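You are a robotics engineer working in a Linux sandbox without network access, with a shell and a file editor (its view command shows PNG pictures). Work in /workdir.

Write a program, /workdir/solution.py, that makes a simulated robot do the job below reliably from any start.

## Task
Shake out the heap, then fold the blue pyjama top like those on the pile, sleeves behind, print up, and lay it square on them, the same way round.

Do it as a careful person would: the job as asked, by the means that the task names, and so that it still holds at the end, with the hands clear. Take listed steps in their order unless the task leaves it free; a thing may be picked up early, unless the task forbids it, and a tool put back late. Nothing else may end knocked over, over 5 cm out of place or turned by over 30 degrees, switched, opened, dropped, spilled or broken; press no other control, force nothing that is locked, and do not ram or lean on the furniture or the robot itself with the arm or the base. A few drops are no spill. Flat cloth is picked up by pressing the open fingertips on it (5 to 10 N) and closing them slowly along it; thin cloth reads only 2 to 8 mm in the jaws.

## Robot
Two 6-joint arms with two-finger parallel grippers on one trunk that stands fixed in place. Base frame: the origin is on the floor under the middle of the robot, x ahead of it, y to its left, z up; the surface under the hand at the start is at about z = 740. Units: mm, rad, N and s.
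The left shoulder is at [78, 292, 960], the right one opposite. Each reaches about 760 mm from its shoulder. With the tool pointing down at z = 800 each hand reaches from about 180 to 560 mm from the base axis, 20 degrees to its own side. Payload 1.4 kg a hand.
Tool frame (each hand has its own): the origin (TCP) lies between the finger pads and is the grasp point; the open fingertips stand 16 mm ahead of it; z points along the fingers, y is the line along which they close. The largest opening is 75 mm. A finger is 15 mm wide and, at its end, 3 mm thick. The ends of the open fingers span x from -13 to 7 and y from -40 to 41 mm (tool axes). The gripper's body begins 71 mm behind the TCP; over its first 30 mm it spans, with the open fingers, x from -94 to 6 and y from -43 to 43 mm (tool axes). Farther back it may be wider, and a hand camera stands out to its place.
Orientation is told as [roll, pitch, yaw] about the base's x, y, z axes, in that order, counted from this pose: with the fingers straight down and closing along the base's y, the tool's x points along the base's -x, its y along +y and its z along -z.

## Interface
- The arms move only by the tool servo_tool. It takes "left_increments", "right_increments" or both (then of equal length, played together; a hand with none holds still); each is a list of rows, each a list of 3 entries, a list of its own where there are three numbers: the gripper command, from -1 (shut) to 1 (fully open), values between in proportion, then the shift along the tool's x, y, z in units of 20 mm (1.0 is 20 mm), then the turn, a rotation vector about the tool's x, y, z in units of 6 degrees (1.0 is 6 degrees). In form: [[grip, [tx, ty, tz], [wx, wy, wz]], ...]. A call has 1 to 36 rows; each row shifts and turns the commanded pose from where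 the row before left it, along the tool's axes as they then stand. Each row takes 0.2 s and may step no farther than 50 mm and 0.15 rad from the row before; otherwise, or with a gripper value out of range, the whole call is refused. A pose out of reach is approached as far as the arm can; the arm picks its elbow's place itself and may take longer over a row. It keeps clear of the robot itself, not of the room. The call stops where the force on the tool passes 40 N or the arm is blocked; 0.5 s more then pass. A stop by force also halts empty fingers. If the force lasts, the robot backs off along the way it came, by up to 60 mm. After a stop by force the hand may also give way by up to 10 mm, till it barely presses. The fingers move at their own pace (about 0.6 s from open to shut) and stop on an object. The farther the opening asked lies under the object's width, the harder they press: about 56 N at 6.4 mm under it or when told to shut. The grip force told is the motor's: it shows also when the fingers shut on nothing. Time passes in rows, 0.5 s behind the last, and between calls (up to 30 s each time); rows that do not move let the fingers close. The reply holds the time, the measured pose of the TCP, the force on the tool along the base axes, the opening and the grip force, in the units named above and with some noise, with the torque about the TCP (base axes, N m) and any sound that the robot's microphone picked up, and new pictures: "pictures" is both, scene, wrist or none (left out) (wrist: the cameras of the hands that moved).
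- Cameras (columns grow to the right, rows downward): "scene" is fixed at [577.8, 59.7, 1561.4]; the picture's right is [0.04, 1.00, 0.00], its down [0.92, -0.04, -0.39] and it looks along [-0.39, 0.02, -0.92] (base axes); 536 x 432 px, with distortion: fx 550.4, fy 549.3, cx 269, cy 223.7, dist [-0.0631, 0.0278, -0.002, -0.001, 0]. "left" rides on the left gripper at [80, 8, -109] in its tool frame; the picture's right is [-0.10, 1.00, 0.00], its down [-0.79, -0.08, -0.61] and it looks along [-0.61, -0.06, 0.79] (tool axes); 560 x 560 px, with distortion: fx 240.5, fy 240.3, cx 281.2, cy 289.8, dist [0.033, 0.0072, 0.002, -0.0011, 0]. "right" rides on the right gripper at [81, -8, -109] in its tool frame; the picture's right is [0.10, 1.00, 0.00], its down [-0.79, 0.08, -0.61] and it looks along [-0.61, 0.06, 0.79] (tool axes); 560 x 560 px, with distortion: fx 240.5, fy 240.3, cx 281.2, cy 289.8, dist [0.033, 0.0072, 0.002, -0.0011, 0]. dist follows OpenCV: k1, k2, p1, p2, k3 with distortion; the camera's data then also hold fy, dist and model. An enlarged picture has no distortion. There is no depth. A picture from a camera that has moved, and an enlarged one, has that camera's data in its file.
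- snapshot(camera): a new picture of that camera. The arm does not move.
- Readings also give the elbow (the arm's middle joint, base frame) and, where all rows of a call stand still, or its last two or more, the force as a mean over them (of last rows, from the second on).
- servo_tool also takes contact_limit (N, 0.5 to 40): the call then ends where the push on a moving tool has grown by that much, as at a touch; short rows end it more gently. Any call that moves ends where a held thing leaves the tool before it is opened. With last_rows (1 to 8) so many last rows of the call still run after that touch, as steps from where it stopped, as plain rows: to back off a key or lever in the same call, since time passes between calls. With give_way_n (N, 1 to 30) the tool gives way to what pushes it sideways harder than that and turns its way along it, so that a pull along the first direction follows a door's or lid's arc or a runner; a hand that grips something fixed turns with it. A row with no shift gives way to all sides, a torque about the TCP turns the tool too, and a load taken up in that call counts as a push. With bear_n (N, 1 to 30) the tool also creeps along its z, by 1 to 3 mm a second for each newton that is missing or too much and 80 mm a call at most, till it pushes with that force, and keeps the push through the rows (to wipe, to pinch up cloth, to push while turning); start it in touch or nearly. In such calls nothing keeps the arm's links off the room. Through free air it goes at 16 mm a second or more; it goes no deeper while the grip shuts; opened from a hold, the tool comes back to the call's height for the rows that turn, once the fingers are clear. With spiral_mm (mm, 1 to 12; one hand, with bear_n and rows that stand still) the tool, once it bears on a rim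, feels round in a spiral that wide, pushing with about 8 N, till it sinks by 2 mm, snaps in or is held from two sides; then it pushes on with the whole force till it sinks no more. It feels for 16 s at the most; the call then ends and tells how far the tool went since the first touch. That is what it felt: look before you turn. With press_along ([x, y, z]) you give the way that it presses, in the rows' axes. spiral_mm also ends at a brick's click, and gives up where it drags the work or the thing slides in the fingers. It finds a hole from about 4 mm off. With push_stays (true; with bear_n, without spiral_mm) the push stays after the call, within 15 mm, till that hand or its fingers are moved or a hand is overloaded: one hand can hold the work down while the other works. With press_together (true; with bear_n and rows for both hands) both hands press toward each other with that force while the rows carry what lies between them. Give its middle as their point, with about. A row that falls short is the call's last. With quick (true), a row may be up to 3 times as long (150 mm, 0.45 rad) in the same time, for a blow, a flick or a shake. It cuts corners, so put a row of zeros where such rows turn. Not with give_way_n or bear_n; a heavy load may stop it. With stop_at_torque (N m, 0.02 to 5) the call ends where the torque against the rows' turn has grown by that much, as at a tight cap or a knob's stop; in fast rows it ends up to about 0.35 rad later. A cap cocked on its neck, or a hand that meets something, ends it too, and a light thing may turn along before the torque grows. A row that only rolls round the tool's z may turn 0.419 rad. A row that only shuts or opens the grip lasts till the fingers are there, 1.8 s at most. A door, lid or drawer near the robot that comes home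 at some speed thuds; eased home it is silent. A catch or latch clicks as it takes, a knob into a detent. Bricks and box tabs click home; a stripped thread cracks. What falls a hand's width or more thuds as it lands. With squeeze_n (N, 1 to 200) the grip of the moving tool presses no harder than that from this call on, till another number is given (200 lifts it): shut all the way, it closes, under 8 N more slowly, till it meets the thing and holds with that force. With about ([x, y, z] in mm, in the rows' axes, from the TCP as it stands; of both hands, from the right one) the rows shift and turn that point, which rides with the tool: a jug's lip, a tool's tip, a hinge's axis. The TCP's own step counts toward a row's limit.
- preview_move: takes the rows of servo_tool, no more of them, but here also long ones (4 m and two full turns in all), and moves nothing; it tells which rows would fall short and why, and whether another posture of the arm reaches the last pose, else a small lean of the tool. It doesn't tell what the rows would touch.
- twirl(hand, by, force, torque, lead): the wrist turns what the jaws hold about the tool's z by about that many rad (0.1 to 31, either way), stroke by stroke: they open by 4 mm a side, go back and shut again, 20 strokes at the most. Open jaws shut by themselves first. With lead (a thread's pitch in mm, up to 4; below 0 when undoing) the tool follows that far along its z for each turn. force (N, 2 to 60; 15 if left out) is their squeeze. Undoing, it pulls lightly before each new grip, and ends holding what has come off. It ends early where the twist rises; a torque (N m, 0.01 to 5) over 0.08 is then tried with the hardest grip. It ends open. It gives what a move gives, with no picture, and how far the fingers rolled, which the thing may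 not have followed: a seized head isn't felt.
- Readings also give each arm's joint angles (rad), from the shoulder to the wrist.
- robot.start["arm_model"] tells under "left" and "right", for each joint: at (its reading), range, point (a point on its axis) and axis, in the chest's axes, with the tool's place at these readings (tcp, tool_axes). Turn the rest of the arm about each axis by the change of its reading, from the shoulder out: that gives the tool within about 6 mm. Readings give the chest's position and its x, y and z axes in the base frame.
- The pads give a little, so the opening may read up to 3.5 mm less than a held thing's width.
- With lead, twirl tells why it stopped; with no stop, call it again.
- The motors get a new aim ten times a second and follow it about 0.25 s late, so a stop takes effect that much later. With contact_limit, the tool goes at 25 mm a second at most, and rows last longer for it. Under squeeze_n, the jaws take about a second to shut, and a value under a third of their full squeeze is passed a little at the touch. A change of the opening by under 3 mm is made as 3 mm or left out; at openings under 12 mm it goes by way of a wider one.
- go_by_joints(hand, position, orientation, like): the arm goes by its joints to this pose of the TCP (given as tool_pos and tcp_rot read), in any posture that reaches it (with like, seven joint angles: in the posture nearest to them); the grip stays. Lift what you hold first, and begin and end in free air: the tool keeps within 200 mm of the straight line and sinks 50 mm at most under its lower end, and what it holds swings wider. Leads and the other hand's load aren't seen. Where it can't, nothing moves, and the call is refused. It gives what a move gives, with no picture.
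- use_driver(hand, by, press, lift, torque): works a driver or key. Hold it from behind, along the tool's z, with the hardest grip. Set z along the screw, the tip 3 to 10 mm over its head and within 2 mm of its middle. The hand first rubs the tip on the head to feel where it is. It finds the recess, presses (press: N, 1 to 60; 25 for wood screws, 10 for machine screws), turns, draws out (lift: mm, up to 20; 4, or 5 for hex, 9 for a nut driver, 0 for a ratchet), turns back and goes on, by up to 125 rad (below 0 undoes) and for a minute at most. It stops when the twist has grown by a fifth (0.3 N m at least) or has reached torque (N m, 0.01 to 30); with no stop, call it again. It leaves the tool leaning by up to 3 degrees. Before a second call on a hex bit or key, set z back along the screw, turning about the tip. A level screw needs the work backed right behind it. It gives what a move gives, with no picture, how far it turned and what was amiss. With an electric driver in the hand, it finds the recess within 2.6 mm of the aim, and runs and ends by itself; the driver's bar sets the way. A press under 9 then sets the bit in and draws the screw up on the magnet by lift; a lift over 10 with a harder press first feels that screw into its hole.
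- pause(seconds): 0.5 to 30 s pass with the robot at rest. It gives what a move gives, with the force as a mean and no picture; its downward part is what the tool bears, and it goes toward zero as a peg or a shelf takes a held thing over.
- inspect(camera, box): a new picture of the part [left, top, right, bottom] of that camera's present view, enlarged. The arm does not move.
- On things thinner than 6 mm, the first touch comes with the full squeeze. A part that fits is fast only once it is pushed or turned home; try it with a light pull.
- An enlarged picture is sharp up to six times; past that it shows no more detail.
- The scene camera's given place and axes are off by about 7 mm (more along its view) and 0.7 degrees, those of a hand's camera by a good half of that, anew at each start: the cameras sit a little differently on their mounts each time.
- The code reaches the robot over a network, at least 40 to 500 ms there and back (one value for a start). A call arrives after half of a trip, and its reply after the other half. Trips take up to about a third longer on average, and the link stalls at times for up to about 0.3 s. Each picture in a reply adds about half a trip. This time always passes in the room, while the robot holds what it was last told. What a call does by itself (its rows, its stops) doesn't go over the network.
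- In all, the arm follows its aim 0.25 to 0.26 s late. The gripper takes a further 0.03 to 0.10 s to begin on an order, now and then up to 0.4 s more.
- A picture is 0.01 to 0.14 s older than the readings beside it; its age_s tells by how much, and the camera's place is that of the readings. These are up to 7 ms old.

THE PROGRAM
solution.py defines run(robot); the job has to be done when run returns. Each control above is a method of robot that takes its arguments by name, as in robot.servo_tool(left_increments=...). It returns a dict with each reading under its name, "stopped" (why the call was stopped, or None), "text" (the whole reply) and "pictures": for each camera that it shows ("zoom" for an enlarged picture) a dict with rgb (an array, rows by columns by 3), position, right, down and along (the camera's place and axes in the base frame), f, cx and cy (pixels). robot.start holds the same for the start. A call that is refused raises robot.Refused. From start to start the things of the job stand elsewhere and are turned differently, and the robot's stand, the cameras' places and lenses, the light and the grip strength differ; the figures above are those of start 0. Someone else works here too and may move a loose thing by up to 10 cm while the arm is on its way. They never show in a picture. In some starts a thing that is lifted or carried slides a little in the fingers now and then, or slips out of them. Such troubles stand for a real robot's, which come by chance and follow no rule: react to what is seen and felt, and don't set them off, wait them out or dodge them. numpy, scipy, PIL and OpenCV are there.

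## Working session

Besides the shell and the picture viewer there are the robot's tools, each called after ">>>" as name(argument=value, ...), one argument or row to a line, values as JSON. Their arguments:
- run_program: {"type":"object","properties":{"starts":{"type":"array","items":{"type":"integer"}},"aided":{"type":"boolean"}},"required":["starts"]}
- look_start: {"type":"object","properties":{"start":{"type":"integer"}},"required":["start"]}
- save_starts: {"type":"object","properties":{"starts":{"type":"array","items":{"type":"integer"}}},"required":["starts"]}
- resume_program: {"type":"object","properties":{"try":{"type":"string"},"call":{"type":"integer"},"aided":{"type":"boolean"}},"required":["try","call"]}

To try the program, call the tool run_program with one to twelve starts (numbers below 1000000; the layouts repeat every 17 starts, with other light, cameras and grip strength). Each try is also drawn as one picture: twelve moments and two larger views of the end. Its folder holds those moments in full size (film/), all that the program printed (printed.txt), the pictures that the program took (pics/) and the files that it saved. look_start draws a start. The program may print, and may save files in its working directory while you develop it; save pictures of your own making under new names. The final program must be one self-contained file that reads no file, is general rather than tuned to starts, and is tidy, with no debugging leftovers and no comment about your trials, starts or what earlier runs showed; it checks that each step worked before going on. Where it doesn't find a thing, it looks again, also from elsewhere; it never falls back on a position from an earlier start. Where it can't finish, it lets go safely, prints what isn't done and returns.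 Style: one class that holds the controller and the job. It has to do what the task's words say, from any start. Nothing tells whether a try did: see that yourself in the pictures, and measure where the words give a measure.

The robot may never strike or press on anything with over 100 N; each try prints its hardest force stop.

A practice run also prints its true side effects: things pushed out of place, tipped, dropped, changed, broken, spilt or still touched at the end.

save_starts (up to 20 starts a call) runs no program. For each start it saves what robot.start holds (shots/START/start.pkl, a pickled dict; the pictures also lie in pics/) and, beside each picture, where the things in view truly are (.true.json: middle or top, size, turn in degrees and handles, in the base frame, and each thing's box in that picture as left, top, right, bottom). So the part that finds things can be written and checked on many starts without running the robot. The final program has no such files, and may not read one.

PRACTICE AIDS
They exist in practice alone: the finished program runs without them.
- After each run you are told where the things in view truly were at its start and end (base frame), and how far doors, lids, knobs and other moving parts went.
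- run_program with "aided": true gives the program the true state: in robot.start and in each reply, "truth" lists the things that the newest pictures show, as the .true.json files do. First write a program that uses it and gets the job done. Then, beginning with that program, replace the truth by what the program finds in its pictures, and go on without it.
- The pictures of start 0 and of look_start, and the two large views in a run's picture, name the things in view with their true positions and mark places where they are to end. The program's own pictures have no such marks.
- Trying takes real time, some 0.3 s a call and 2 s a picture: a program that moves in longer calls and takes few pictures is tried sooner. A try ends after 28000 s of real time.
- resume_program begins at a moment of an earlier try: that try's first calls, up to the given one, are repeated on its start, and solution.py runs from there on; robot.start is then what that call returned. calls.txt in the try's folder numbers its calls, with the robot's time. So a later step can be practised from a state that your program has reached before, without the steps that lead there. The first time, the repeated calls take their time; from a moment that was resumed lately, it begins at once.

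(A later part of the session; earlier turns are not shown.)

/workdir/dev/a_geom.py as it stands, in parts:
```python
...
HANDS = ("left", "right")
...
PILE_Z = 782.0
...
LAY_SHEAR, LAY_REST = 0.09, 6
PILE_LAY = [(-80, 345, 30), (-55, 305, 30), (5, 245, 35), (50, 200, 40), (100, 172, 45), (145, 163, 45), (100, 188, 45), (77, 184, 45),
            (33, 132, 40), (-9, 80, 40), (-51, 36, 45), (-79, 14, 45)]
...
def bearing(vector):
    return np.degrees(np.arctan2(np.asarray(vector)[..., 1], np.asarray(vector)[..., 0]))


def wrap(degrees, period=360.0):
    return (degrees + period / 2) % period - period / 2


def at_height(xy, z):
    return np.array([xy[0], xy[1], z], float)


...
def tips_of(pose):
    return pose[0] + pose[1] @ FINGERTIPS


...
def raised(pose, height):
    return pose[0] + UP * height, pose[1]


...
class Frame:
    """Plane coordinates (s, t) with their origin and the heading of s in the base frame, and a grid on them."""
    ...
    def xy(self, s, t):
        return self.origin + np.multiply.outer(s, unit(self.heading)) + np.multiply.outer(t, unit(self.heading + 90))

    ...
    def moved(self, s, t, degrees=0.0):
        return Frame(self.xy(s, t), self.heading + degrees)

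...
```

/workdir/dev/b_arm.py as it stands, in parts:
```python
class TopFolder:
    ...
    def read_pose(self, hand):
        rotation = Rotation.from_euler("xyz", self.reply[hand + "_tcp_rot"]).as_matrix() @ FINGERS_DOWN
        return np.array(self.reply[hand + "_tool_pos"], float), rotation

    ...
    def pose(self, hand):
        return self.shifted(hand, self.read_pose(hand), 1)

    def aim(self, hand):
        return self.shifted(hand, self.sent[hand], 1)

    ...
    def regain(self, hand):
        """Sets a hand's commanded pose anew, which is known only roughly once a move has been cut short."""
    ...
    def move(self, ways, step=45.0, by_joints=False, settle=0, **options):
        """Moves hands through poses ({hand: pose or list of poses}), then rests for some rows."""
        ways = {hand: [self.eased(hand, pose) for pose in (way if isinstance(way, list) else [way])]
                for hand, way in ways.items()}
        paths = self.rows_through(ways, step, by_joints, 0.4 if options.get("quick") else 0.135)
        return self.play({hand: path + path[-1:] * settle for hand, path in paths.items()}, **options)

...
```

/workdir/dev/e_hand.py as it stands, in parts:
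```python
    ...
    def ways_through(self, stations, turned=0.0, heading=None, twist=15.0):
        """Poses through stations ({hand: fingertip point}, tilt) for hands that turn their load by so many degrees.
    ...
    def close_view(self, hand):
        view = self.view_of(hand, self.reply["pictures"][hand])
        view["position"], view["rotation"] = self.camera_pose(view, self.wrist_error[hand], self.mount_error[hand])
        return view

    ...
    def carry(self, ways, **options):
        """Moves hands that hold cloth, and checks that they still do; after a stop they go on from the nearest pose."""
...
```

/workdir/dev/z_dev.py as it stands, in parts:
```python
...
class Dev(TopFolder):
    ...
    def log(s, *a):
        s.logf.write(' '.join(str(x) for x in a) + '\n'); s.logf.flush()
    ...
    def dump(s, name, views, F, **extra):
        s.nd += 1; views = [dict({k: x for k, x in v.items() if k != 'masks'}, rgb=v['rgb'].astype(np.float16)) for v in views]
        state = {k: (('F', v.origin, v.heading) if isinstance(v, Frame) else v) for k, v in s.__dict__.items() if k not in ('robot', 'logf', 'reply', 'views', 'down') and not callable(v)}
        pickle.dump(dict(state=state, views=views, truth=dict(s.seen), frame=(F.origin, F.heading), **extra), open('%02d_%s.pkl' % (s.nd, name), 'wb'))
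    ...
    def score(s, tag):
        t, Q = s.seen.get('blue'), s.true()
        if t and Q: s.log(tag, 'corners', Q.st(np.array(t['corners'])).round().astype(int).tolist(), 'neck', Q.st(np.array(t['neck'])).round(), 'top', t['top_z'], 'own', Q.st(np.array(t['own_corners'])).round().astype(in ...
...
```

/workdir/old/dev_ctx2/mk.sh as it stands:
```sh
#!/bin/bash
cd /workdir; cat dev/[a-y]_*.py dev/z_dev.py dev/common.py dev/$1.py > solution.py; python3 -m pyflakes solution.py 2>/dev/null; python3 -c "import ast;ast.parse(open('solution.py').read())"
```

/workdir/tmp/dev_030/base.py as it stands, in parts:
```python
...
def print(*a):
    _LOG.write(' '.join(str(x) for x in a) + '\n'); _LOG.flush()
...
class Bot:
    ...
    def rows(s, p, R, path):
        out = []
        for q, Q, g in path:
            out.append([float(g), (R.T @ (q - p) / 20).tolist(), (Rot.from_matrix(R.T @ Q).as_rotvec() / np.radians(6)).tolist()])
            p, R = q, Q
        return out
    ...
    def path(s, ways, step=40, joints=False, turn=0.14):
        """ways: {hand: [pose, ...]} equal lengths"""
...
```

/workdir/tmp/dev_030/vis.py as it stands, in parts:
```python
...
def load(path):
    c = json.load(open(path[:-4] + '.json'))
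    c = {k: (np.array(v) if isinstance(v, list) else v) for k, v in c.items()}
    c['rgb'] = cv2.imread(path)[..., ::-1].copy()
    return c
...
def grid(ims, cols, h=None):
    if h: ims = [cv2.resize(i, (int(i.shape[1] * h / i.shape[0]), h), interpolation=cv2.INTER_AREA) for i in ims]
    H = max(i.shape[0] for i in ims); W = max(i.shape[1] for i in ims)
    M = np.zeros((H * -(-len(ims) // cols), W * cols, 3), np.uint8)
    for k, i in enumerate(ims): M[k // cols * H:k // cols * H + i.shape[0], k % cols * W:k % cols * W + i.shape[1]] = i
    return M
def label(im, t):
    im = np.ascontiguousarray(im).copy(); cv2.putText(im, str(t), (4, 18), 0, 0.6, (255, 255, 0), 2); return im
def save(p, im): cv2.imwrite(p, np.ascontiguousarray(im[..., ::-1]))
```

```bash
cd /workdir && for d in runs/043_start*; do echo "$(basename $d) $(grep -B2 -A4 'line width' $d/log.txt | sed -E 's/^t [0-9.]+ real [0-9]+ //; s/F\[[^]]*\]//g; s/[lr] \[[^]]*\]//g; s/g[0-9.]+//g; s/\["[^]]*\]/!/; s/own.*//' | tr -d '|' | tr -s ' ' | tr '\n' ';' | cut -c1-330)"; done
```

```text
043_start51  e[ 1 -2 -4] e[-10 -7 -47] ; e[-3 5 -7] e[-13 -2 -29] ;line width 154 157; e[3 0 8] e[ 6 -2 -11] ; e[3 0 9] e[ 6 -2 -11] ;LAY corners [[96, -91], [108, 80], [-104, 77], [-104, -67]] neck [81. 23.] top 838.0 ; e[ 5 -1 10] e[13 -3 -6] ;
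043_start52  e[0 0 2] e[-2 0 -9] ; e[ 3 5 -5] e[ 0 9 -6] ;line width 162 157; e[ 5 2 13] e[6 3 4] ; e[ 5 1 13] e[6 3 4] ;LAY corners [[102, -90], [105, 91], [-106, 101], [-104, -75]] neck [ 87. -12.] top 831.0 ; e[ 5 2 10] e[5 3 4] ;
043_start53  e[ 1 -3 -1] e[ 0 4 -13] ; e[ 1 2 -1] e[ 1 13 -6] ;line width 167 157; e[ 4 -4 10] e[ 2 4 -2] ; e[ 4 -4 10] e[ 2 4 -2] ;LAY corners [[108, -79], [127, 83], [-82, 87], [-104, -75]] neck [113. -12.] top 820.0 ; e[ 4 -2 8] e[ 1 4 -2] ;
043_start54  e[-2 -1 1] e[ 0 3 -19] ; e[1 1 0] e[ 1 8 -8] ;line width 170 163; e[ 4 -4 12] e[-1 5 -4] ; e[ 4 -4 12] e[-1 5 -4] ;LAY corners [[107, -96], [128, 80], [-82, 61], [-101, -83]] neck [100. 25.] top 837.0 ; e[ 3 -4 12] e[-1 3 -4] ;
043_start55  e[ 1 0 -3] e[ -3 1 -12] ; e[-2 5 0] e[-4 9 -2] ;line width 175 170; e[ 5 -2 12] e[2 2 2] ; e[ 5 -2 12] e[1 2 2] ;LAY corners [[95, -88], [97, 93], [-105, 77], [-107, -74]] neck [96. 11.] top 836.0 ; e[ 5 -2 11] e[1 2 1] ;
043_start56  e[ 0 -2 1] e[ -2 1 -19] ; e[ 1 4 -1] e[-4 5 -7] ;line width 174 170; e[ 6 -2 10] e[ 1 2 -5] ; e[ 6 -3 10] e[ 1 2 -5] ;LAY corners [[108, -95], [116, 94], [-109, 84], [-108, -77]] neck [90. 7.] top 820.0 ; e[ 5 -3 10] e[ 0 1 -5] ;
043_start58  e[ 3 -2 -4] e[ -1 4 -13] ; e[ 2 3 -2] e[ 1 7 -6] ;line width 165 160; e[ 3 -3 9] e[ 1 7 -3] ; e[ 3 -3 8] e[ 1 7 -3] ;LAY corners [[95, -82], [97, 88], [-114, 83], [-110, -76]] neck [93. -1.] top 825.0 ; e[ 2 -2 8] e[ 1 5 -3] ;
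043_start59  e[ 1 -1 -5] e[ -1 1 -17] ; e[ 1 5 -1] e[-1 6 -9] ;line width 169 166; e[ 5 1 12] e[-1 4 -3] ; e[ 5 1 12] e[-1 4 -3] ;LAY corners [[98, -83], [118, 70], [-106, 57], [-96, -70]] neck [104. -3.] top 835.0 ; e[ 4 1 10] e[-1 3 -4] ;
043_start60 THIN 3.4; e[ 0 5 -2] e[-6 4 -1] ;line width 140 136; e[2 3 6] e[ 0 8 -4] ; e[2 3 6] e[ 0 8 -4] ;LAY corners [[86, -82], [123, 70], [-101, 86], [-94, -71]] neck [91. 6.] top 827.0 ; e[3 2 4] e[ 0 8 -4] ;
043_start61  e[ 4 -3 -9] e[ -1 2 -19] ; e[-2 2 -1] e[-2 3 -6] ;line width 173 172; e[ 3 -4 11] e[-2 3 -5] ; e[ 3 -4 11] e[-2 3 -5] ;LAY corners [[95, -97], [105, 88], [-113, 81], [-106, -80]] neck [100. -6.] top 823.0 ; e[ 3 -3 8] e[-2 2 -4] ;
043_start65  e[ 0 -1 0] e[ -2 2 -14] ; e[-2 1 -2] e[ 2 9 -4] ;line width 165 160; e[ 4 -2 10] e[ 1 4 -1] ; e[ 4 -2 10] e[ 1 4 -1] ;LAY corners [[110, -100], [135, 74], [-80, 77], [-100, -69]] neck [102. 4.] top 824.0 ; e[ 6 -3 11] e[ 0 5 -2] ;
043_start66  e[ 2 -1 -1] e[ -3 0 -20] ; e[2 5 0] e[-2 6 -1] ;line width 166 164; e[ 8 0 12] e[ 1 2 -1] ; e[ 8 0 12] e[ 1 2 -1] ;LAY corners [[107, -90], [118, 85], [-102, 75], [-105, -85]] neck [95. -0.] top 831.0 ; e[ 7 1 10] e[ 1 2 -1] ;
```

```bash
cd /workdir && cat > tmp/l40.py <<'E'
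import re,glob,ast,numpy as np,sys
for d in sorted(glob.glob('/workdir/runs/%s_start*'%sys.argv[1])):
    t=open(d+'/log.txt').read(); out=[]
    for m in re.finditer(r'^LAY (\w* ?)corners (\[\[.*?\]\]) neck \[ *(\S+) +(\S+?) *\] top (\d+)',t,re.M):
        c=np.array(ast.literal_eval(m[2])); g=lambda a,b:c[np.argmax(c@(a,b))]
        out.append('%-4s %4d %3d t%3d z%s'%(m[1].strip(),g(-1,1)[0],g(1,1)[0],g(-1,1)[1],m[5][1:]))
    h=re.findall(r'HALF L (\d+) skew (\S+)',t)
    print(d[-2:],h[-1] if h else '',' | '.join(out))
E
python3 tmp/l40.py 040; python3 tmp/l40.py 043
```

```text
34 ('212', '-1.0') cur  -126  91 t 93 z19 | slow -114  78 t 91 z25 | v45   -91  91 t 80 z41 | long -105  80 t119 z23 | mid   -98  90 t100 z27 | taut -117  83 t100 z28
36 ('211', '1.7') slow  -83 122 t 75 z36 | v45   -92 128 t 68 z33 | long  -84 129 t 87 z24 | mid   -90 133 t 82 z24 | taut  -87 124 t 82 z29 | cur   -81 124 t 81 z32
37 ('204', '-0.4') v45   -78 134 t 68 z19 | long  -91 126 t 86 z21 | mid   -82 134 t 80 z32 | taut  -92 125 t 76 z28 | cur   -83 130 t 73 z29 | slow  -81 130 t 71 z29
38 ('210', '1.0') long -109 106 t135 z17 | mid  -101 116 t103 z22 | taut -113  93 t104 z20 | cur  -101 104 t115 z24 | slow  -99  99 t115 z23 | v45   -91 100 t111 z22
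39 ('209', '0.8') mid   -96 129 t 81 z18 | taut -103 118 t 83 z23 | cur   -94 123 t 85 z25 | slow  -93 119 t 92 z29 | v45   -59 128 t 87 z35 | long  -64 129 t 95 z29
40 ('214', '-0.8') taut -128 100 t 78 z29 | cur  -123  99 t 80 z26 | slow -116 102 t 81 z31 | v45  -102 110 t 84 z32 | long  -99 115 t 95 z28 | mid  -108 108 t 79 z29
41 ('218', '1.2') taut -101 121 t 93 z30 | mid   -88 123 t 99 z26 | long  -90 120 t106 z31 | v45   -87 120 t 92 z33 | slow  -99 110 t 90 z30 | cur   -97 108 t 85 z31
42 ('211', '0.5') cur  -100 114 t 82 z34 | taut -102 105 t 91 z37 | mid   -80 117 t108 z21 | long  -88 115 t101 z23 | v45   -69 103 t104 z29 | slow  -98 106 t 96 z29
44 ('214', '-0.5') slow -114  79 t 77 z39 | cur  -119  74 t 72 z38 | taut -122  73 t 75 z39 | mid  -123  88 t 72 z34 | long -112  93 t101 z32 | v45  -118  90 t 87 z31
45 ('210', '-2.6') v45   -85 117 t101 z22 | slow -102  96 t 93 z30 | cur   -97  98 t110 z28 | taut -110  95 t 96 z32 | mid  -102  96 t110 z28 | long  -91  93 t156 z30
46 ('214', '-1.0') long  -91 125 t 96 z23 | v45   -84 130 t 90 z24 | slow  -87 125 t102 z23 | cur   -93 113 t 91 z29 | taut  -98 111 t 93 z23 | mid   -88 119 t 91 z21
49  
51 ('211', '0.7')      -104 108 t 77 z38
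52 ('215', '-1.5')      -106 105 t101 z31
53 ('222', '-0.7')       -82 127 t 87 z20
54 ('203', '7.3')       -82 128 t 61 z37
55 ('213', '0.8')      -105  97 t 77 z36
56 ('205', '2.7')      -109 116 t 84 z20
58 ('217', '0.4')      -114  97 t 83 z25
59 ('217', '-0.1')      -106 118 t 57 z35
60 ('203', '0.1')      -101 123 t 86 z27
61 ('215', '-0.1')      -113 105 t 81 z23
65 ('210', '3.4')       -80 135 t 77 z24
66 ('211', '-0.9')      -102 118 t 75 z31
```

```bash
cd /workdir && python3 dev/st.py 043 '*' 'hem:-1' 1.1 4
```

```text
(no output)
```

View /workdir/tmp/a.png

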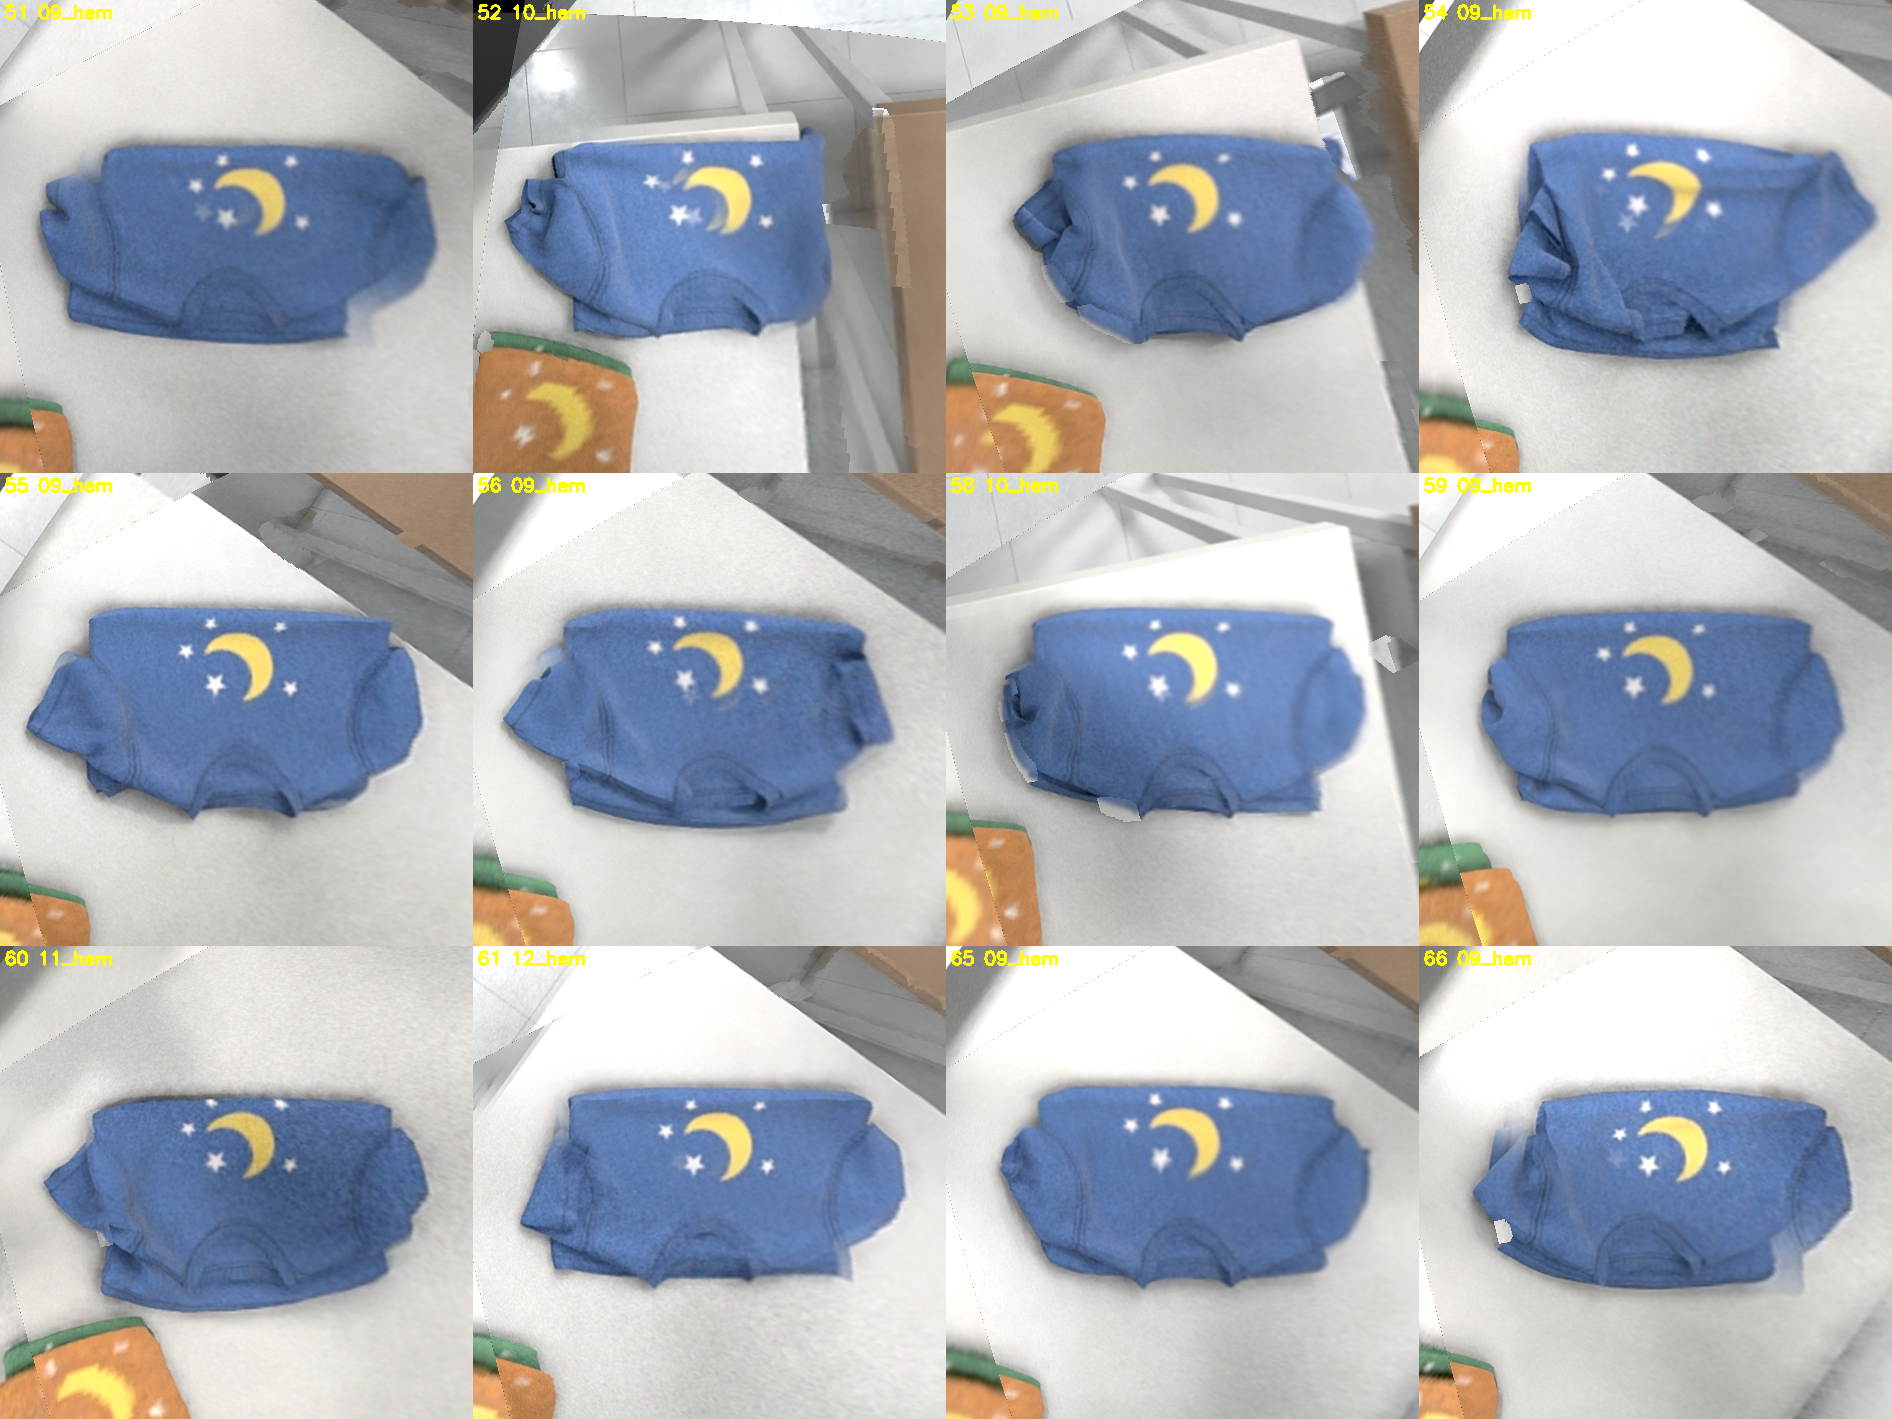

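```bash
cd /workdir && grep -h -A2 'out of reach' runs/04[0-3]_start*/log.txt | grep -v '^--' | sed -E 's/real [0-9]+ //; s/hand out of reach, approached as far as the arm can//; s/F\[[^]]*\]//g' | cut -c1-330 | head -40; grep -c 'out of reach' runs/04[0-3]_start*/log.txt | grep -v ':0' | tr '\n' ' '
```

```text
t 165.0 ["right : row 1 (row 1: the arm can't take that pose from this posture; short by 0.0 mm and 0.052 rad)"] | r [496  11 732] e[ 9 10 32]  g43.7
t 165.8  | r [505  21 794] e[ -5  -4 -29]  g43.7
t 167.0  | r [485  18 782] e[  4  -3 -19]  g43.7
runs/043_start51/log.txt:1 
```

```bash
cd /workdir && cat > tmp/creep.py <<'E'
import re,glob,ast,numpy as np,sys,pickle
np.set_printoptions(precision=2,suppress=True,linewidth=200)
X=[];Y=[]
for d in sorted(glob.glob('/workdir/runs/%s_start*'%sys.argv[1])):
    t=open(d+'/log.txt').read()
    sc=[(np.array([float(m[1]),float(m[2])]),np.array(ast.literal_eval(m[3]))) for m in re.finditer(r'^score corners .*? neck \[ *(\S+) +(\S+?) *\] top \S+ own (.*)',t,re.M)]
    tr=pickle.load(open(d+'/track.pkl','rb'))[-len(sc):]
    tot=np.zeros(2); out=[]
    for i in range(1,len(sc)):
        a,b=tr[i-1][1],tr[i][1]; h=np.radians((a[2]+b[2])/2); R=np.array([[np.cos(h),np.sin(h)],[-np.sin(h),np.cos(h)]])
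        mv=R@(b[:2]-a[:2]); sh=(sc[i][1]-sc[i-1][1]).mean(0); X.append(mv);Y.append(sh); tot+=mv
        out.append('%d,%d>%.0f,%.0f'%(*mv,*sh))
    print(d[-2:],'total',tot.round(),'shift',(sc[-1][1]-sc[0][1]).mean(0).round(),' '.join(out))
X=np.array(X);Y=np.array(Y); print(np.linalg.lstsq(X,Y,rcond=None)[0]*100)
E
python3 tmp/creep.py 043
```

```text
51 total [  54. -200.] shift [ 0. -5.] 75,12>0,0 -9,42>0,2 11,-57>0,-2 -22,-141>0,-4 0,-55>-1,-1
52 total [  93. -701.] shift [ -0. -16.] 46,-24>1,-0 73,14>1,0 7,-32>0,-1 0,-159>0,-4 -16,41>0,2 2,-42>-0,-0 3,-117>-0,-2 -2,-42>0,-0 -36,-158>-0,-5 1,-57>-0,-2 14,-122>-1,-3
53 total [ 117. -508.] shift [  4. -10.] -55,-1>-2,0 -108,-59>-2,-1 147,-16>3,-0 148,-23>4,-0 1,-2>-0,-0 -2,-80>0,-1 21,-165>-0,-3 -38,-130>0,-4 3,-27>0,-1
54 total [ 111. -166.] shift [10. -5.] -118,-7>-4,-2 147,-24>8,-1 111,-6>6,-0 -3,29>0,2 9,-76>-1,-2 -30,-97>1,-3 -3,17>0,1
55 total [  20. -290.] shift [ 0. -4.] 63,11>1,0 -13,33>-0,3 -13,38>-0,1 14,-34>0,0 -18,-155>0,-4 -30,-147>-1,-4 19,-36>0,0
56 total [  -6. -431.] shift [ -1. -13.] 67,12>1,-1 -20,57>-0,3 2,-25>-0,0 -3,-34>1,-1 -3,-147>-0,-7 0,-40>0,-2 -32,-160>-1,-4 -15,-91>-0,-2
58 total [-392. -405.] shift [-11.  -6.] -107,6>-3,0 19,-152>-1,-2 -26,-163>0,-2 -8,-45>0,0 -159,-40>-3,0 -108,-9>-4,-2
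59 total [  22. -363.] shift [  1. -22.] -12,32>0,1 -30,56>-2,4 40,-141>3,-14 12,-156>0,-12 7,-122>0,-2 5,-31>0,0
60 total [  83. -177.] shift [ 1. -1.] 51,1>1,-0 -27,83>0,3 22,-154>-1,-3 36,-108>1,-1
61 total [ 148. -245.] shift [ 4. -9.] 161,-3>2,1 -15,55>0,2 -3,29>-0,0 15,-52>2,-2 -30,-150>-1,-6 19,-125>0,-3
65 total [ 169. -319.] shift [ 4. -6.] 146,-18>2,-0 -17,54>-0,5 39,-89>1,-2 -34,-135>-0,-6 34,-129>1,-1
66 total [   4. -395.] shift [-1. -7.] 68,14>0,-2 -25,58>0,4 -6,42>-0,3 18,-82>0,-2 -4,-38>1,0 -12,-157>-1,-4 -6,-33>0,-1 -21,-113>-1,-4 -5,-84>-0,0
[[ 2.43 -0.2 ]
 [-0.03  3.1 ]]
```

```bash
cd /workdir && for d in runs/04[03]_start* runs/03[2-9]_start*; do grep -q 'line width' $d/log.txt && echo "$(basename $d) $(grep -m1 -B12 'line width' $d/log.txt | grep -E 'thin|THIN' | tr '\n' ' ') $(grep -m1 -B1 'line width' $d/log.txt | head -1 | grep -oE 'g[0-9.]+' | tr '\n' ' ') $(grep -E 'HALF' $d/log.txt | tail -1 | sed -E 's/packet.*body//; s/HALF//') $(grep -m1 -E '^LAY [a-z]|^SCORE' $d/log.txt | sed -E 's/.*neck/neck/')"; done | cut -c1-170
```

```text
040_start34  g4.7 g4.0   L 212 skew -1.0  3.0 neck [89.  2.] top 819.0 own [[80, 33], [101, -30], [17, 21], [-31, -10]]
040_start36  g4.0 g6.1   L 211 skew 1.7  -3.0 neck [103.  -6.] top 836.0 own [[129, 52], [119, -35], [30, 34], [15, -11]]
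040_start37  g6.2 g7.0   L 204 skew -0.4  4.0 neck [113.   7.] top 819.0 own [[132, 11], [85, -78], [31, 27], [44, -37]]
040_start38  g4.3 g3.8   L 210 skew 1.0  0.0 neck [102.   6.] top 817.0 own [[98, 91], [105, -16], [42, 25], [-20, 70]]
040_start39  g3.6 g4.6   L 209 skew 0.8  -0.0 neck [109.  -6.] top 818.0 own [[124, 19], [105, -55], [46, 32], [19, -35]]
040_start40  g3.7 g4.8   L 214 skew -0.8  -2.0 neck [89.  9.] top 829.0 own [[79, 11], [106, -55], [21, 19], [-31, -23]]
040_start41 thin 3.4  g4.1 g4.8   L 218 skew 1.2  3.0 neck [106.  -2.] top 830.0 own [[105, 28], [97, -29], [44, 14], [-2, -16]]
040_start42  g3.6 g4.9   L 211 skew 0.5  4.0 neck [102.   2.] top 834.0 own [[101, 23], [104, -27], [40, 17], [-5, -28]]
040_start44 thin 2.7  g3.8 g6.1   L 214 skew -0.5  3.0 neck [75. 15.] top 839.0 own [[68, 10], [97, -64], [17, 17], [-37, -36]]
040_start45  g3.7 g5.0   L 210 skew -2.6  9.0 neck [114.  -5.] top 822.0 own [[103, 16], [101, -73], [46, 40], [26, -24]]
040_start46  g4.9 g4.6   L 214 skew -1.0  8.0 neck [111.  -2.] top 823.0 own [[111, 50], [117, -43], [48, 42], [20, -16]]
043_start51 thin 3.6  g3.1 g4.8   L 211 skew 0.7  -4.0 neck [81. 23.] top 838.0 own [[90, 7], [101, -34], [-3, 25], [-35, -21]]
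043_start52  g2.8 g4.7   L 215 skew -1.5  4.0 neck [ 87. -12.] top 831.0 own [[96, 49], [91, -70], [-15, 25], [-20, 2]]
043_start53  g4.4 g7.2   L 222 skew -0.7  -4.0 neck [113. -12.] top 820.0 own [[109, 7], [81, -56], [35, 50], [18, -12]]
043_start54  g4.3 g4.5   L 203 skew 7.3  -3.0 neck [100.  25.] top 837.0 own [[114, 1], [93, -51], [17, 6], [-39, -1]]
043_start55  g4.7 g4.0   L 213 skew 0.8  -1.0 neck [96. 11.] top 836.0 own [[92, 38], [96, -31], [52, 25], [-11, -33]]
043_start56  g6.5 g5.3   L 205 skew 2.7  1.0 neck [90.  7.] top 820.0 own [[102, 30], [106, -50], [34, 41], [-11, -27]]
043_start58 thin 3.6  g4.8 g6.0   L 217 skew 0.4  2.0 neck [93. -1.] top 825.0 own [[88, 29], [90, -26], [47, -3], [-10, -38]]
043_start59  g3.6 g4.3   L 217 skew -0.1  -1.0 neck [104.  -3.] top 835.0 own [[90, 2], [83, -23], [39, 43], [-6, -29]]
043_start60 thin 3.4 THIN 3.4  g3.4 g3.4   L 203 skew 0.1  -25.0 neck [91.  6.] top 827.0 own [[100, -14], [105, -30], [36, 21], [-24, -11]]
043_start61  g3.6 g4.2   L 215 skew -0.1  3.0 neck [100.  -6.] top 823.0 own [[87, 20], [92, -41], [37, 17], [6, -30]]
043_start65  g3.7 g4.8   L 210 skew 3.4  -2.0 neck [102.   4.] top 824.0 own [[129, 18], [106, -48], [54, 25], [4, -35]]
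043_start66  g3.6 g3.8   L 211 skew -0.9  -2.0 neck [95. -0.] top 831.0 own [[102, 29], [91, -28], [36, 25], [1, -22]]
032_start17  g4.3 g5.9   L 209 skew 2.0  -9.0 neck [87.  6.] top 822.0 own [[111, 38], [103, -43], [13, 18], [-23, -35]]
032_start19  g5.3 g5.3   L 215 skew -1.9  1.0 neck [103.   3.] top 827.0 own [[93, 11], [107, -29], [19, 48], [8, -28]]
032_start20  g4.3 g7.1   L 211 skew -3.0  6.0 neck [ 97. -11.] top 843.0 own [[106, 19], [101, -65], [32, -69], [9, 9]]
032_start22  g4.7 g6.2   L 207 skew 0.7  -5.0 neck [103.   1.] top 843.0 own [[104, 24], [109, -49], [24, 29], [-10, -7]]
032_start24  g3.5 g4.2   L 217 skew -1.5  -2.0 neck [112.  -1.] top 834.0 own [[101, 5], [100, -60], [21, 34], [-5, 18]]
032_start25  g3.8 g4.8   L 215 skew 0.6  6.0 neck [94. 12.] top 830.0 own [[86, 19], [100, -35], [41, 18], [-6, -33]]
032_start26  g4.6 g4.6   L 210 skew 1.3  -11.0 neck [101.  -7.] top 827.0 own [[111, 20], [104, -37], [-2, 50], [27, -18]]
032_start27  g5.0 g4.6   L 220 skew -2.9  4.0 neck [106.   5.] top 821.0 own [[102, 9], [107, -70], [10, 24], [15, -36]]
032_start30  g5.2 g4.0   L 221 skew 1.1  6.0 neck [99. 15.] top 823.0 own [[87, 18], [80, -45], [36, 15], [-26, -24]]
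032_start31 thin 4.0  g3.4 g5.6   L 215 skew 3.5  4.0 neck [81. 27.] top 836.0 own [[78, 16], [100, -52], [51, -36], [-59, -24]]
032_start33  g5.1 g4.5   L 214 skew -1.2  1.0 neck [107.  -2.] top 832.0 own [[99, 28], [74, -30], [14, 33], [24, -27]]
038_start22  g6.2 g4.3   L 207 skew 0.7  -5.0 neck [108.   4.] top 825.0 own [[129, 44], [111, -40], [31, 31], [7, -7]]
039_start24  g3.5 g4.2   L 217 skew -1.5  -2.0 neck [109.  -1.] top 830.0 own [[102, 12], [102, -69], [14, 26], [-4, -11]]
```

```bash
cd /workdir && cat dev/exp18.py; cat dev/mk.sh; for s in 55 59; do grep -B3 'line width' runs/043_start$s/log.txt | cut -c1-150; t=$(grep -B2 'line width' runs/043_start$s/log.txt | head -1 | cut -d' ' -f2); grep -n -B1 -A2 " $t s" runs/043_start$s/calls.txt; done; head -3 runs/043_start55/calls.txt; cat dev/st.py
```

```text
import glob, re, json
SRC = '032'
class Exp(Dev):
    def work(s):
        d = pickle.load(open(sorted(glob.glob(f'/workdir/runs/{SRC}_start{s.N}/*_hem.pkl'))[-1], 'rb'))
        for k, v in d['state'].items():
            if k not in ('t0', 'nd', 'N'): setattr(s, k, Frame(v[1], v[2]) if isinstance(v, tuple) and len(v) == 3 and isinstance(v[0], str) else v)
        views = [dict(v, rgb=v['rgb'].astype(np.float32)) for v in d['views']]
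        off = [float(x) for x in re.findall(r'left offset \[\s*(\S+)\s+(\S+)\s*\]', open(f'/workdir/runs/{SRC}_start{s.N}/log.txt').read())[-1]]
        s.pile_offsets = lambda: {"left": at_height(np.clip(off[1], -20, 20) * OFFSET_GAIN * unit(s.pile.heading + 90), 0), "right": np.zeros(3)}
        s.look = lambda *a, **k: views
        V = json.load(open('/workdir/tmp/variant.json')); s.log('VARIANT', V); globals().update(V)
        s.fold_onto_pile(1.0); s.inspect_result()
    def carry(s, ways, **o):
        n = len(ways['left']) if isinstance(ways['left'], list) else 1
        if n > 5 and FILM:
            for a, b in ((0, 3), (3, 5), (5, n)): super().carry({h: w[a:b] for h, w in ways.items()}, **dict(o, settle=0, pictures='both'))
        else: super().carry(ways, **dict(o, pictures='both' if FILM else 'none'))
VAR = {}
#!/bin/bash
cd /workdir; cat dev/[a-y]_*.py dev/z_dev.py dev/$1.py > solution.py; python3 -c "import ast;ast.parse(open('solution.py').read())"
t 158.8 real 664  | l [395 162 743] e[ 8 -3 16] F[-2  2  9] g6.5 | r [495   3 731] e[ 6  9 28] F[0 0 7] g4.3
t 161.7 real 688  | l [ 424  186 1097] e[ 1  0 -3] F[-4  1 -5] g6.1 | r [ 523   26 1093] e[ -3   1 -12] F[8 6 5] g4.0
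t 166.1 real 717  | l [ 359 -243 1139] e[-2  5  0] F[-2  6 -5] g4.7 | r [ 449 -409 1144] e[-4  9 -2] F[-3  3 -3] g4.0
line width 175 170
58-58 158.8 s servo_tool
59:59 161.7 s servo_tool
60-60 166.1 s servo_tool
61-61 173.7 s servo_tool
t 185.1 real 742  | l [394 166 744] e[ 7 -3 16] F[-1  1 10] g6.1 | r [490  12 734] e[ 6  9 28] F[1 1 7] g4.3
t 188.3 real 771  | l [ 423  191 1097] e[ 1 -1 -5] F[-5  3 -7] g5.8 | r [ 515   34 1093] e[ -1   1 -17] F[6 6 3] g4.3
t 193.1 real 806  | l [ 379 -238 1138] e[ 1  5 -1] F[-2  6 -4] g3.6 | r [ 508 -363 1144] e[-1  6 -9] F[-1  0 -3] g4.3
line width 169 166
58-58 185.1 s servo_tool
59:59 188.3 s servo_tool
60-60 193.1 s servo_tool
61-61 200.6 s servo_tool
1 2.7 s servo_tool
2 6.7 s servo_tool
3 10.0 s servo_tool
exec(open('/workdir/dev/off.py').read())
# usage: st.py run 'starts|*' 'name[:i],...' [res] [cols]   (i = index among the dumps of that name)
run=sys.argv[1]; starts=sys.argv[2].split(',') if sys.argv[2]!='*' else sorted([d.split('start')[1] for d in glob.glob(f'runs/{run}_start*')],key=lambda k:int(k.split('_')[0])); names=sys.argv[3].split(','); res=float(sys.argv[4]) if len(sys.argv)>4 else 2
ims=[]
for k in starts:
    for n in names:
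        n,_,i=n.partition(':'); fs=sorted(glob.glob(f'runs/{run}_start{k}/[0-9]*_{n}.pkl'))
        if i: fs=fs[int(i):][:1]
        if not fs: ims.append(np.zeros((10,10,3),np.uint8)); continue
        for f in fs:
            s,d=revive(f); F=Frame(*d['frame']); sr,tr,z,k_=((-70,300),(-185,185),785 if n=='pile' else 800,.711) if n in('end','pile','push') else ((200,720),(-260,260),744,1) if n=='flap' else ((-146,374),(-260,260),750,1) if n=='hem' else ((-50,470),(-260,260),744,1)
            g=Frame(F.origin,F.heading,sr,tr,res*k_); P=g.points(z); acc=0; W=0
            for v in d['views']:
                u,w=s.project(v,P); ok=cv2.remap(s.colours(v)['clear'].astype(np.uint8),u,w,cv2.INTER_NEAREST)*1e9/np.linalg.norm(P-v['position'],axis=-1)**3; ok=(ok/10)**16+1e-60*(u>0)
                acc=acc+cv2.remap(v['rgb'],u,w,cv2.INTER_CUBIC)*ok[...,None]; W=W+ok
            im=((acc/np.maximum(W,1e-90)[...,None]).clip(0,2)**0.8*235).clip(0,255).astype(np.uint8)
            c=lambda a,b:(int((b-tr[0])/g.cell),int((a-sr[0])/g.cell))
            if n in('end','pile','push'): cv2.rectangle(im,c(0,-95),c(229,95),(255,60,60),1)
            for e,col in zip(d.get('ends',[]),((255,0,0),(0,255,0))): cv2.circle(im,c(*F.st(e)),4,col,1)
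            ims.append(label(im[::-1,::-1],f'{k} {os.path.basename(f)[:-4]}'))
save('tmp/a.png',grid(ims,int(sys.argv[5]) if len(sys.argv)>5 else 6))
```

```bash
cd /workdir
cat > dev/exp21.py <<'E'
import glob, json
SRC = '043'
class Exp(Dev):
    def work(s):
        d = pickle.load(open(glob.glob(f'/workdir/runs/{SRC}_start{s.N}/*_lay.pkl')[0], 'rb'))
        for k, v in d['state'].items():
            if k not in ('t0', 'nd', 'N'): setattr(s, k, Frame(v[1], v[2]) if isinstance(v, tuple) and len(v) == 3 and isinstance(v[0], str) else v)
        ends = {h: tips_of(s.aim(h))[:2] for h in HANDS}
        for h in HANDS: s.sent[h] = s.read_pose(h); s.adrift.add(h)
        s.sent['right'] = raised(s.sent['right'], 10)
        for h in HANDS: s.regain(h)
        line = bearing(tips_of(s.aim('left')) - tips_of(s.aim('right'))) - 90
        P = s.pile; turned = wrap(P.heading + 90 - line)
        for i, V in enumerate(json.load(open('/workdir/tmp/variant.json'))):
            s.log('VARIANT', V); path = V.get('path', PILE_LAY)
            def station(t, h, tilt, ds=0, lz=0, lt=0, dw=0):
                w = (V.get('dw', 0) + dw) / 2; ds += V.get('shear', LAY_SHEAR) * (h - 14)
                return {k: at_height(P.xy(*(P.st(ends[k]) + (ds - side * w, t + 79 + side * lt / 2))), PILE_Z + h + side * (lz + V.get('lz', 0) * (h > 30)) / 2) for k, side in zip(HANDS, (1, -1))}, tilt
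            if i: s.carry(s.ways_through([station(-40, 130, 40), station(0, 240, 35), station(0, 345, 30)], heading=P.heading + 90, twist=25), step=40); turned = 0
            st = [station(*p) for p in path]
            s.carry(s.ways_through(st[:1], turned, twist=25), step=35, settle=V.get('rest', LAY_REST), pictures='both' if V.get('film') else 'none')
            ways = s.ways_through(st[1:], heading=P.heading + 90, twist=25)
            s.log('closing', {h: [round(wrap(bearing(p[1][:, 1]) - P.heading - 90, 180)) for p in w] for h, w in ways.items()})
            cuts = [0] + V.get('film', []) + [len(st) - 1]
            for a, b in zip(cuts, cuts[1:]): s.carry({h: w[a:b] for h, w in ways.items()}, step=V.get('step', 25), settle=int(b == cuts[-1]), pictures='both')
            s.score('LAY'); s.dump('lay', [s.close_view(h) for h in HANDS], P.moved(114.5, 0, 180), tips={h: tips_of(s.pose(h)) for h in HANDS})
VAR = {}
E
echo '[{"film":[1,2,3,4,5,6,7,8,9]}]' > tmp/variant.json; bash dev/mk.sh exp21
```

```text
(no output)
```

>>> resume_program(
  try="043_start55",
  call=59,
  aided=true,
)

```text
start 55: the program ran to its end; ended at 182 s after 13 calls; force stops 0; side effects: pyjama pile was pushed out of place; pyjama top is still touched; picture: runs/044_start55/film.png
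truly, at the start (base frame, mm): blue pyjama top middle [475.0, 56.0, 771.0], its own corners (two of the hem, then the upper outer ends) [[398.0, 42.0, 741.0], [470.0, 58.0, 742.0], [536.0, -40.0, 741.0], [414.0, 126.0, 741.0]], the middle of its top edge [562.0, 40.0, 745.0], 21% lying open
truly, at the end (base frame, mm): blue pyjama top middle [455.0, -259.0, 795.0], its own corners (two of the hem, then the upper outer ends) [[537.0, -327.0, 783.0], [480.0, -367.0, 783.0], [509.0, -298.0, 784.0], [428.0, -271.0, 782.0]], the middle of its top edge [514.0, -348.0, 795.0], 26% lying open; folded orange pyjama top middle [461.0, -269.0, 771.0], turned -151.0 degrees; folded green pyjama top middle [460.0, -265.0, 750.0], turned -154.0 degrees
```

>>> resume_program(
  try="043_start59",
  call=59,
  aided=true,
)

```text
start 59: the program ran to its end; ended at 217 s after 13 calls; force stops 0; side effects: pyjama pile was pushed out of place; pyjama top is still touched; picture: runs/045_start59/film.png
truly, at the start (base frame, mm): blue pyjama top middle [493.0, 34.0, 771.0], its own corners (two of the hem, then the upper outer ends) [[421.0, 4.0, 741.0], [488.0, 35.0, 742.0], [572.0, -48.0, 741.0], [420.0, 90.0, 741.0]], the middle of its top edge [582.0, 36.0, 745.0], 21% lying open
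truly, at the end (base frame, mm): blue pyjama top middle [502.0, -218.0, 797.0], its own corners (two of the hem, then the upper outer ends) [[579.0, -275.0, 787.0], [534.0, -289.0, 789.0], [562.0, -222.0, 800.0], [492.0, -253.0, 783.0]], the middle of its top edge [575.0, -300.0, 792.0], 27% lying open; folded green pyjama top middle [470.0, -220.0, 750.0], turned -131.0 degrees; folded orange pyjama top middle [499.0, -227.0, 771.0], turned -133.0 degrees
```

```bash
cd /workdir; ls -d runs/04[4-9]*; for d in runs/04[45]*; do grep -E 'LAY|closing|EXC' $d/log.txt; ls $d/pics | head -8; ls -la --time-style=full-iso $d/log.txt; done
```

```text
runs/044_start55
runs/045_start59
closing {'left': [12, 21, 23, 23, 22, 17, 17, 15, 13, 14, 16], 'right': [-14, -16, -17, -17, -20, -20, -20, -19, -19, -22, -26]}
LAY corners [[93, -89], [94, 93], [-106, 81], [-110, -79]] neck [95.  8.] top 835.0 own [[88, 38], [95, -31], [49, 28], [-14, -30]]
084_left.json
084_left.png
084_right.json
084_right.png
084_scene.json
084_scene.png
085_left.json
085_left.png
-rw-r--r-- 1 agent agent 1583 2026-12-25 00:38:37.944695568 +0000 runs/044_start55/log.txt
closing {'left': [-3, 1, 4, 5, 4, -4, -7, -7, -7, -5, -4], 'right': [-23, -24, -26, -27, -31, -32, -33, -33, -31, -36, -39]}
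LAY corners [[98, -80], [119, 85], [-100, 78], [-99, -68]] neck [105.  -2.] top 826.0 own [[91, 19], [68, -21], [43, 47], [13, -24]]
086_left.json
086_left.png
086_right.json
086_right.png
086_scene.json
086_scene.png
087_left.json
087_left.png
-rw-r--r-- 1 agent agent 1592 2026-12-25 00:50:40.696695568 +0000 runs/045_start59/log.txt
```

```bash
cd /workdir && cat > tmp/film.py <<'E'
import sys,glob,cv2,numpy as np,json
sys.path.insert(0,'/workdir/dev')
from vis import grid,label,save
d=glob.glob('/workdir/runs/'+sys.argv[1]+'*')[0]; rows=[]
sel=eval(sys.argv[2]) if len(sys.argv)>2 else None
for cam in sys.argv[3].split(',') if len(sys.argv)>3 else ('scene','left','right'):
    fs=sorted(glob.glob(d+'/pics/*_%s.png'%cam)); fs=[fs[i] for i in sel] if sel else fs
    for f in fs:
        im=cv2.imread(f)[...,::-1]
        if cam=='scene':
            im=im[170:432,0:262]
        rows.append(label(cv2.resize(im,(330,330),interpolation=cv2.INTER_CUBIC),f.split('/')[-1][:-4]))
save('/workdir/tmp/a.png',grid(rows,len(fs)))
E
python3 tmp/film.py 044 '[0,2,4,5,7,9]'
```

```text
(no output)
```

View /workdir/tmp/a.png

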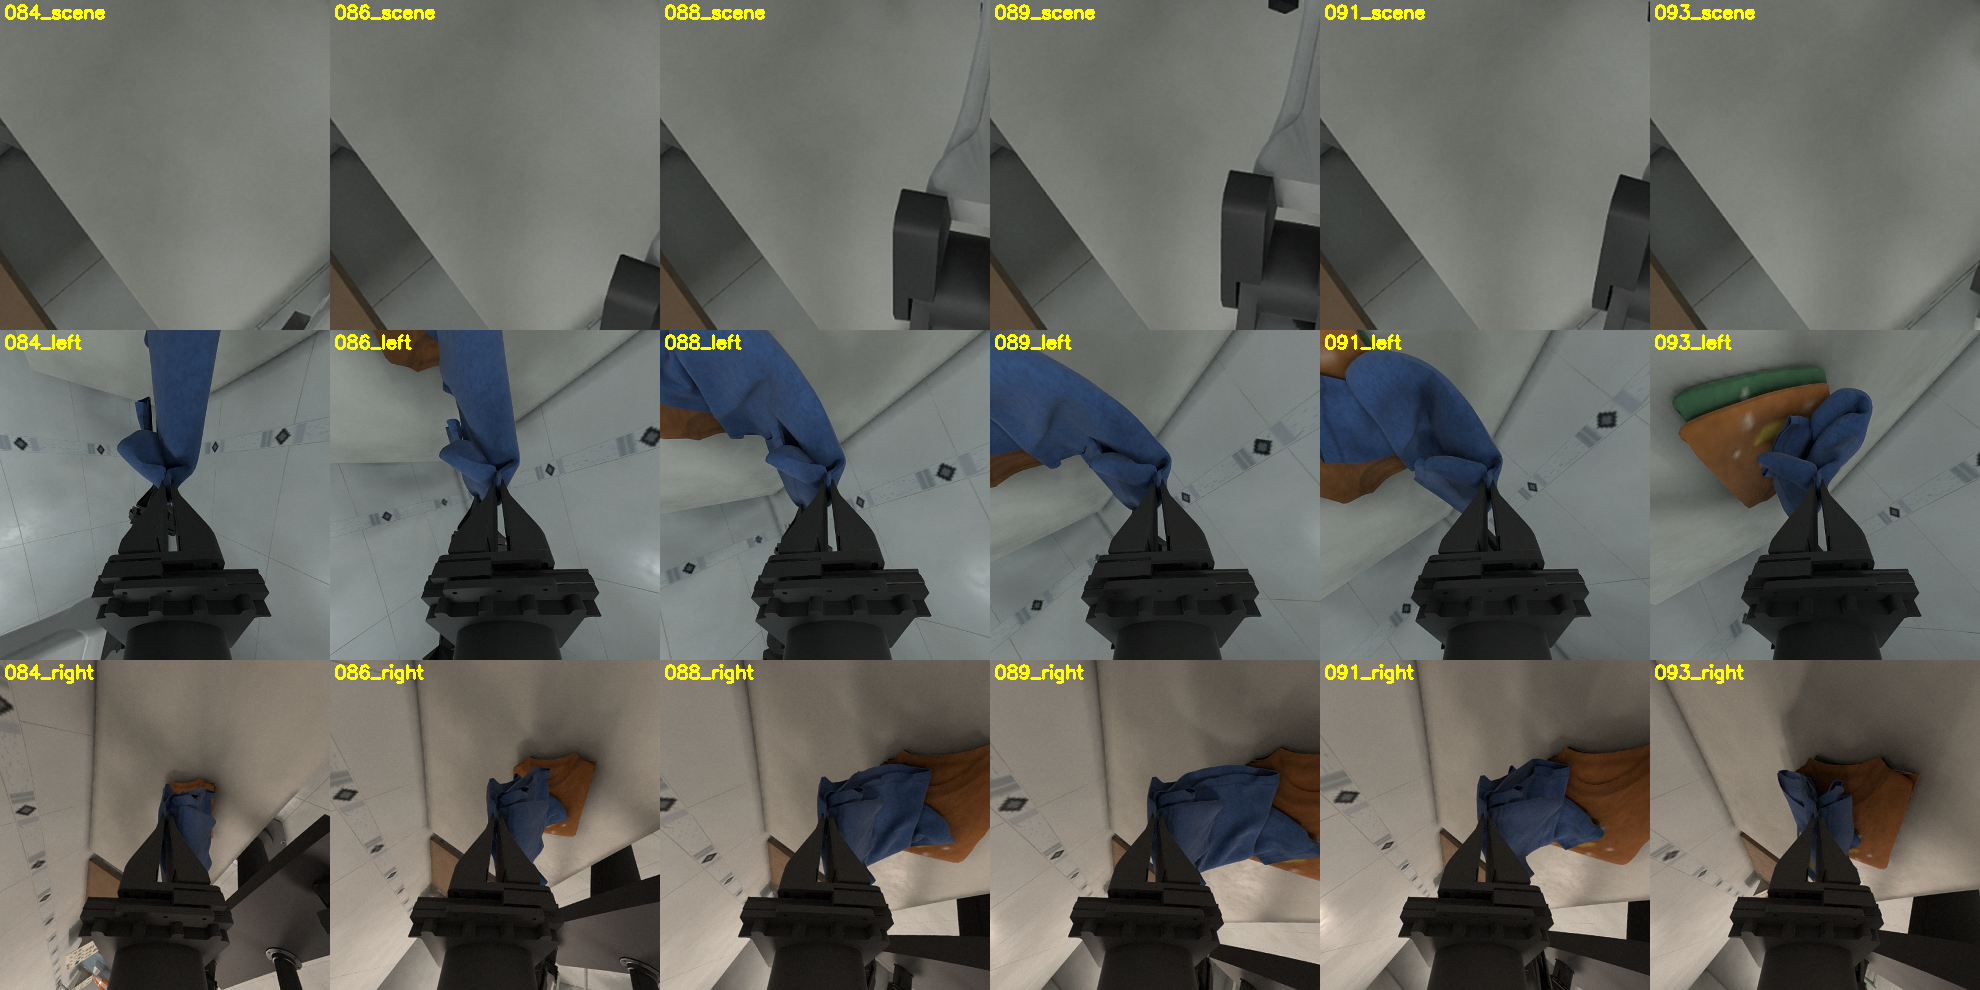

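```bash
cd /workdir && python3 - <<'E'
import sys,glob,cv2,numpy as np
sys.path.insert(0,'/workdir/dev')
from vis import grid,label,save
ims=[]
for r in ('044','045'):
    d=glob.glob('runs/%s*'%r)[0]
    for cam in ('left','scene'):
        fs=sorted(glob.glob(d+'/pics/*_%s.png'%cam))
        for i in (0,3,5,8,10) :
            im=cv2.imread(fs[i])[...,::-1]
            im=im[0:340,90:430] if cam=='left' else im
            if cam=='scene':
                b=(im[...,2].astype(int)>1.5*im[...,0]+10); ys,xs=np.nonzero(b); cy,cx=(int(np.median(ys)),int(np.median(xs))) if len(ys) else (200,200)
                im=np.pad(im,((80,80),(80,80),(0,0)))[cy:cy+160,cx:cx+160]
            ims.append(label(cv2.resize((im/255.)**0.7*255,(380,380),interpolation=cv2.INTER_CUBIC).clip(0,255).astype(np.uint8),r+fs[i].split('/')[-1][:-4]))
save('tmp/a.png',grid(ims,5))
E
```

```text
(no output)
```

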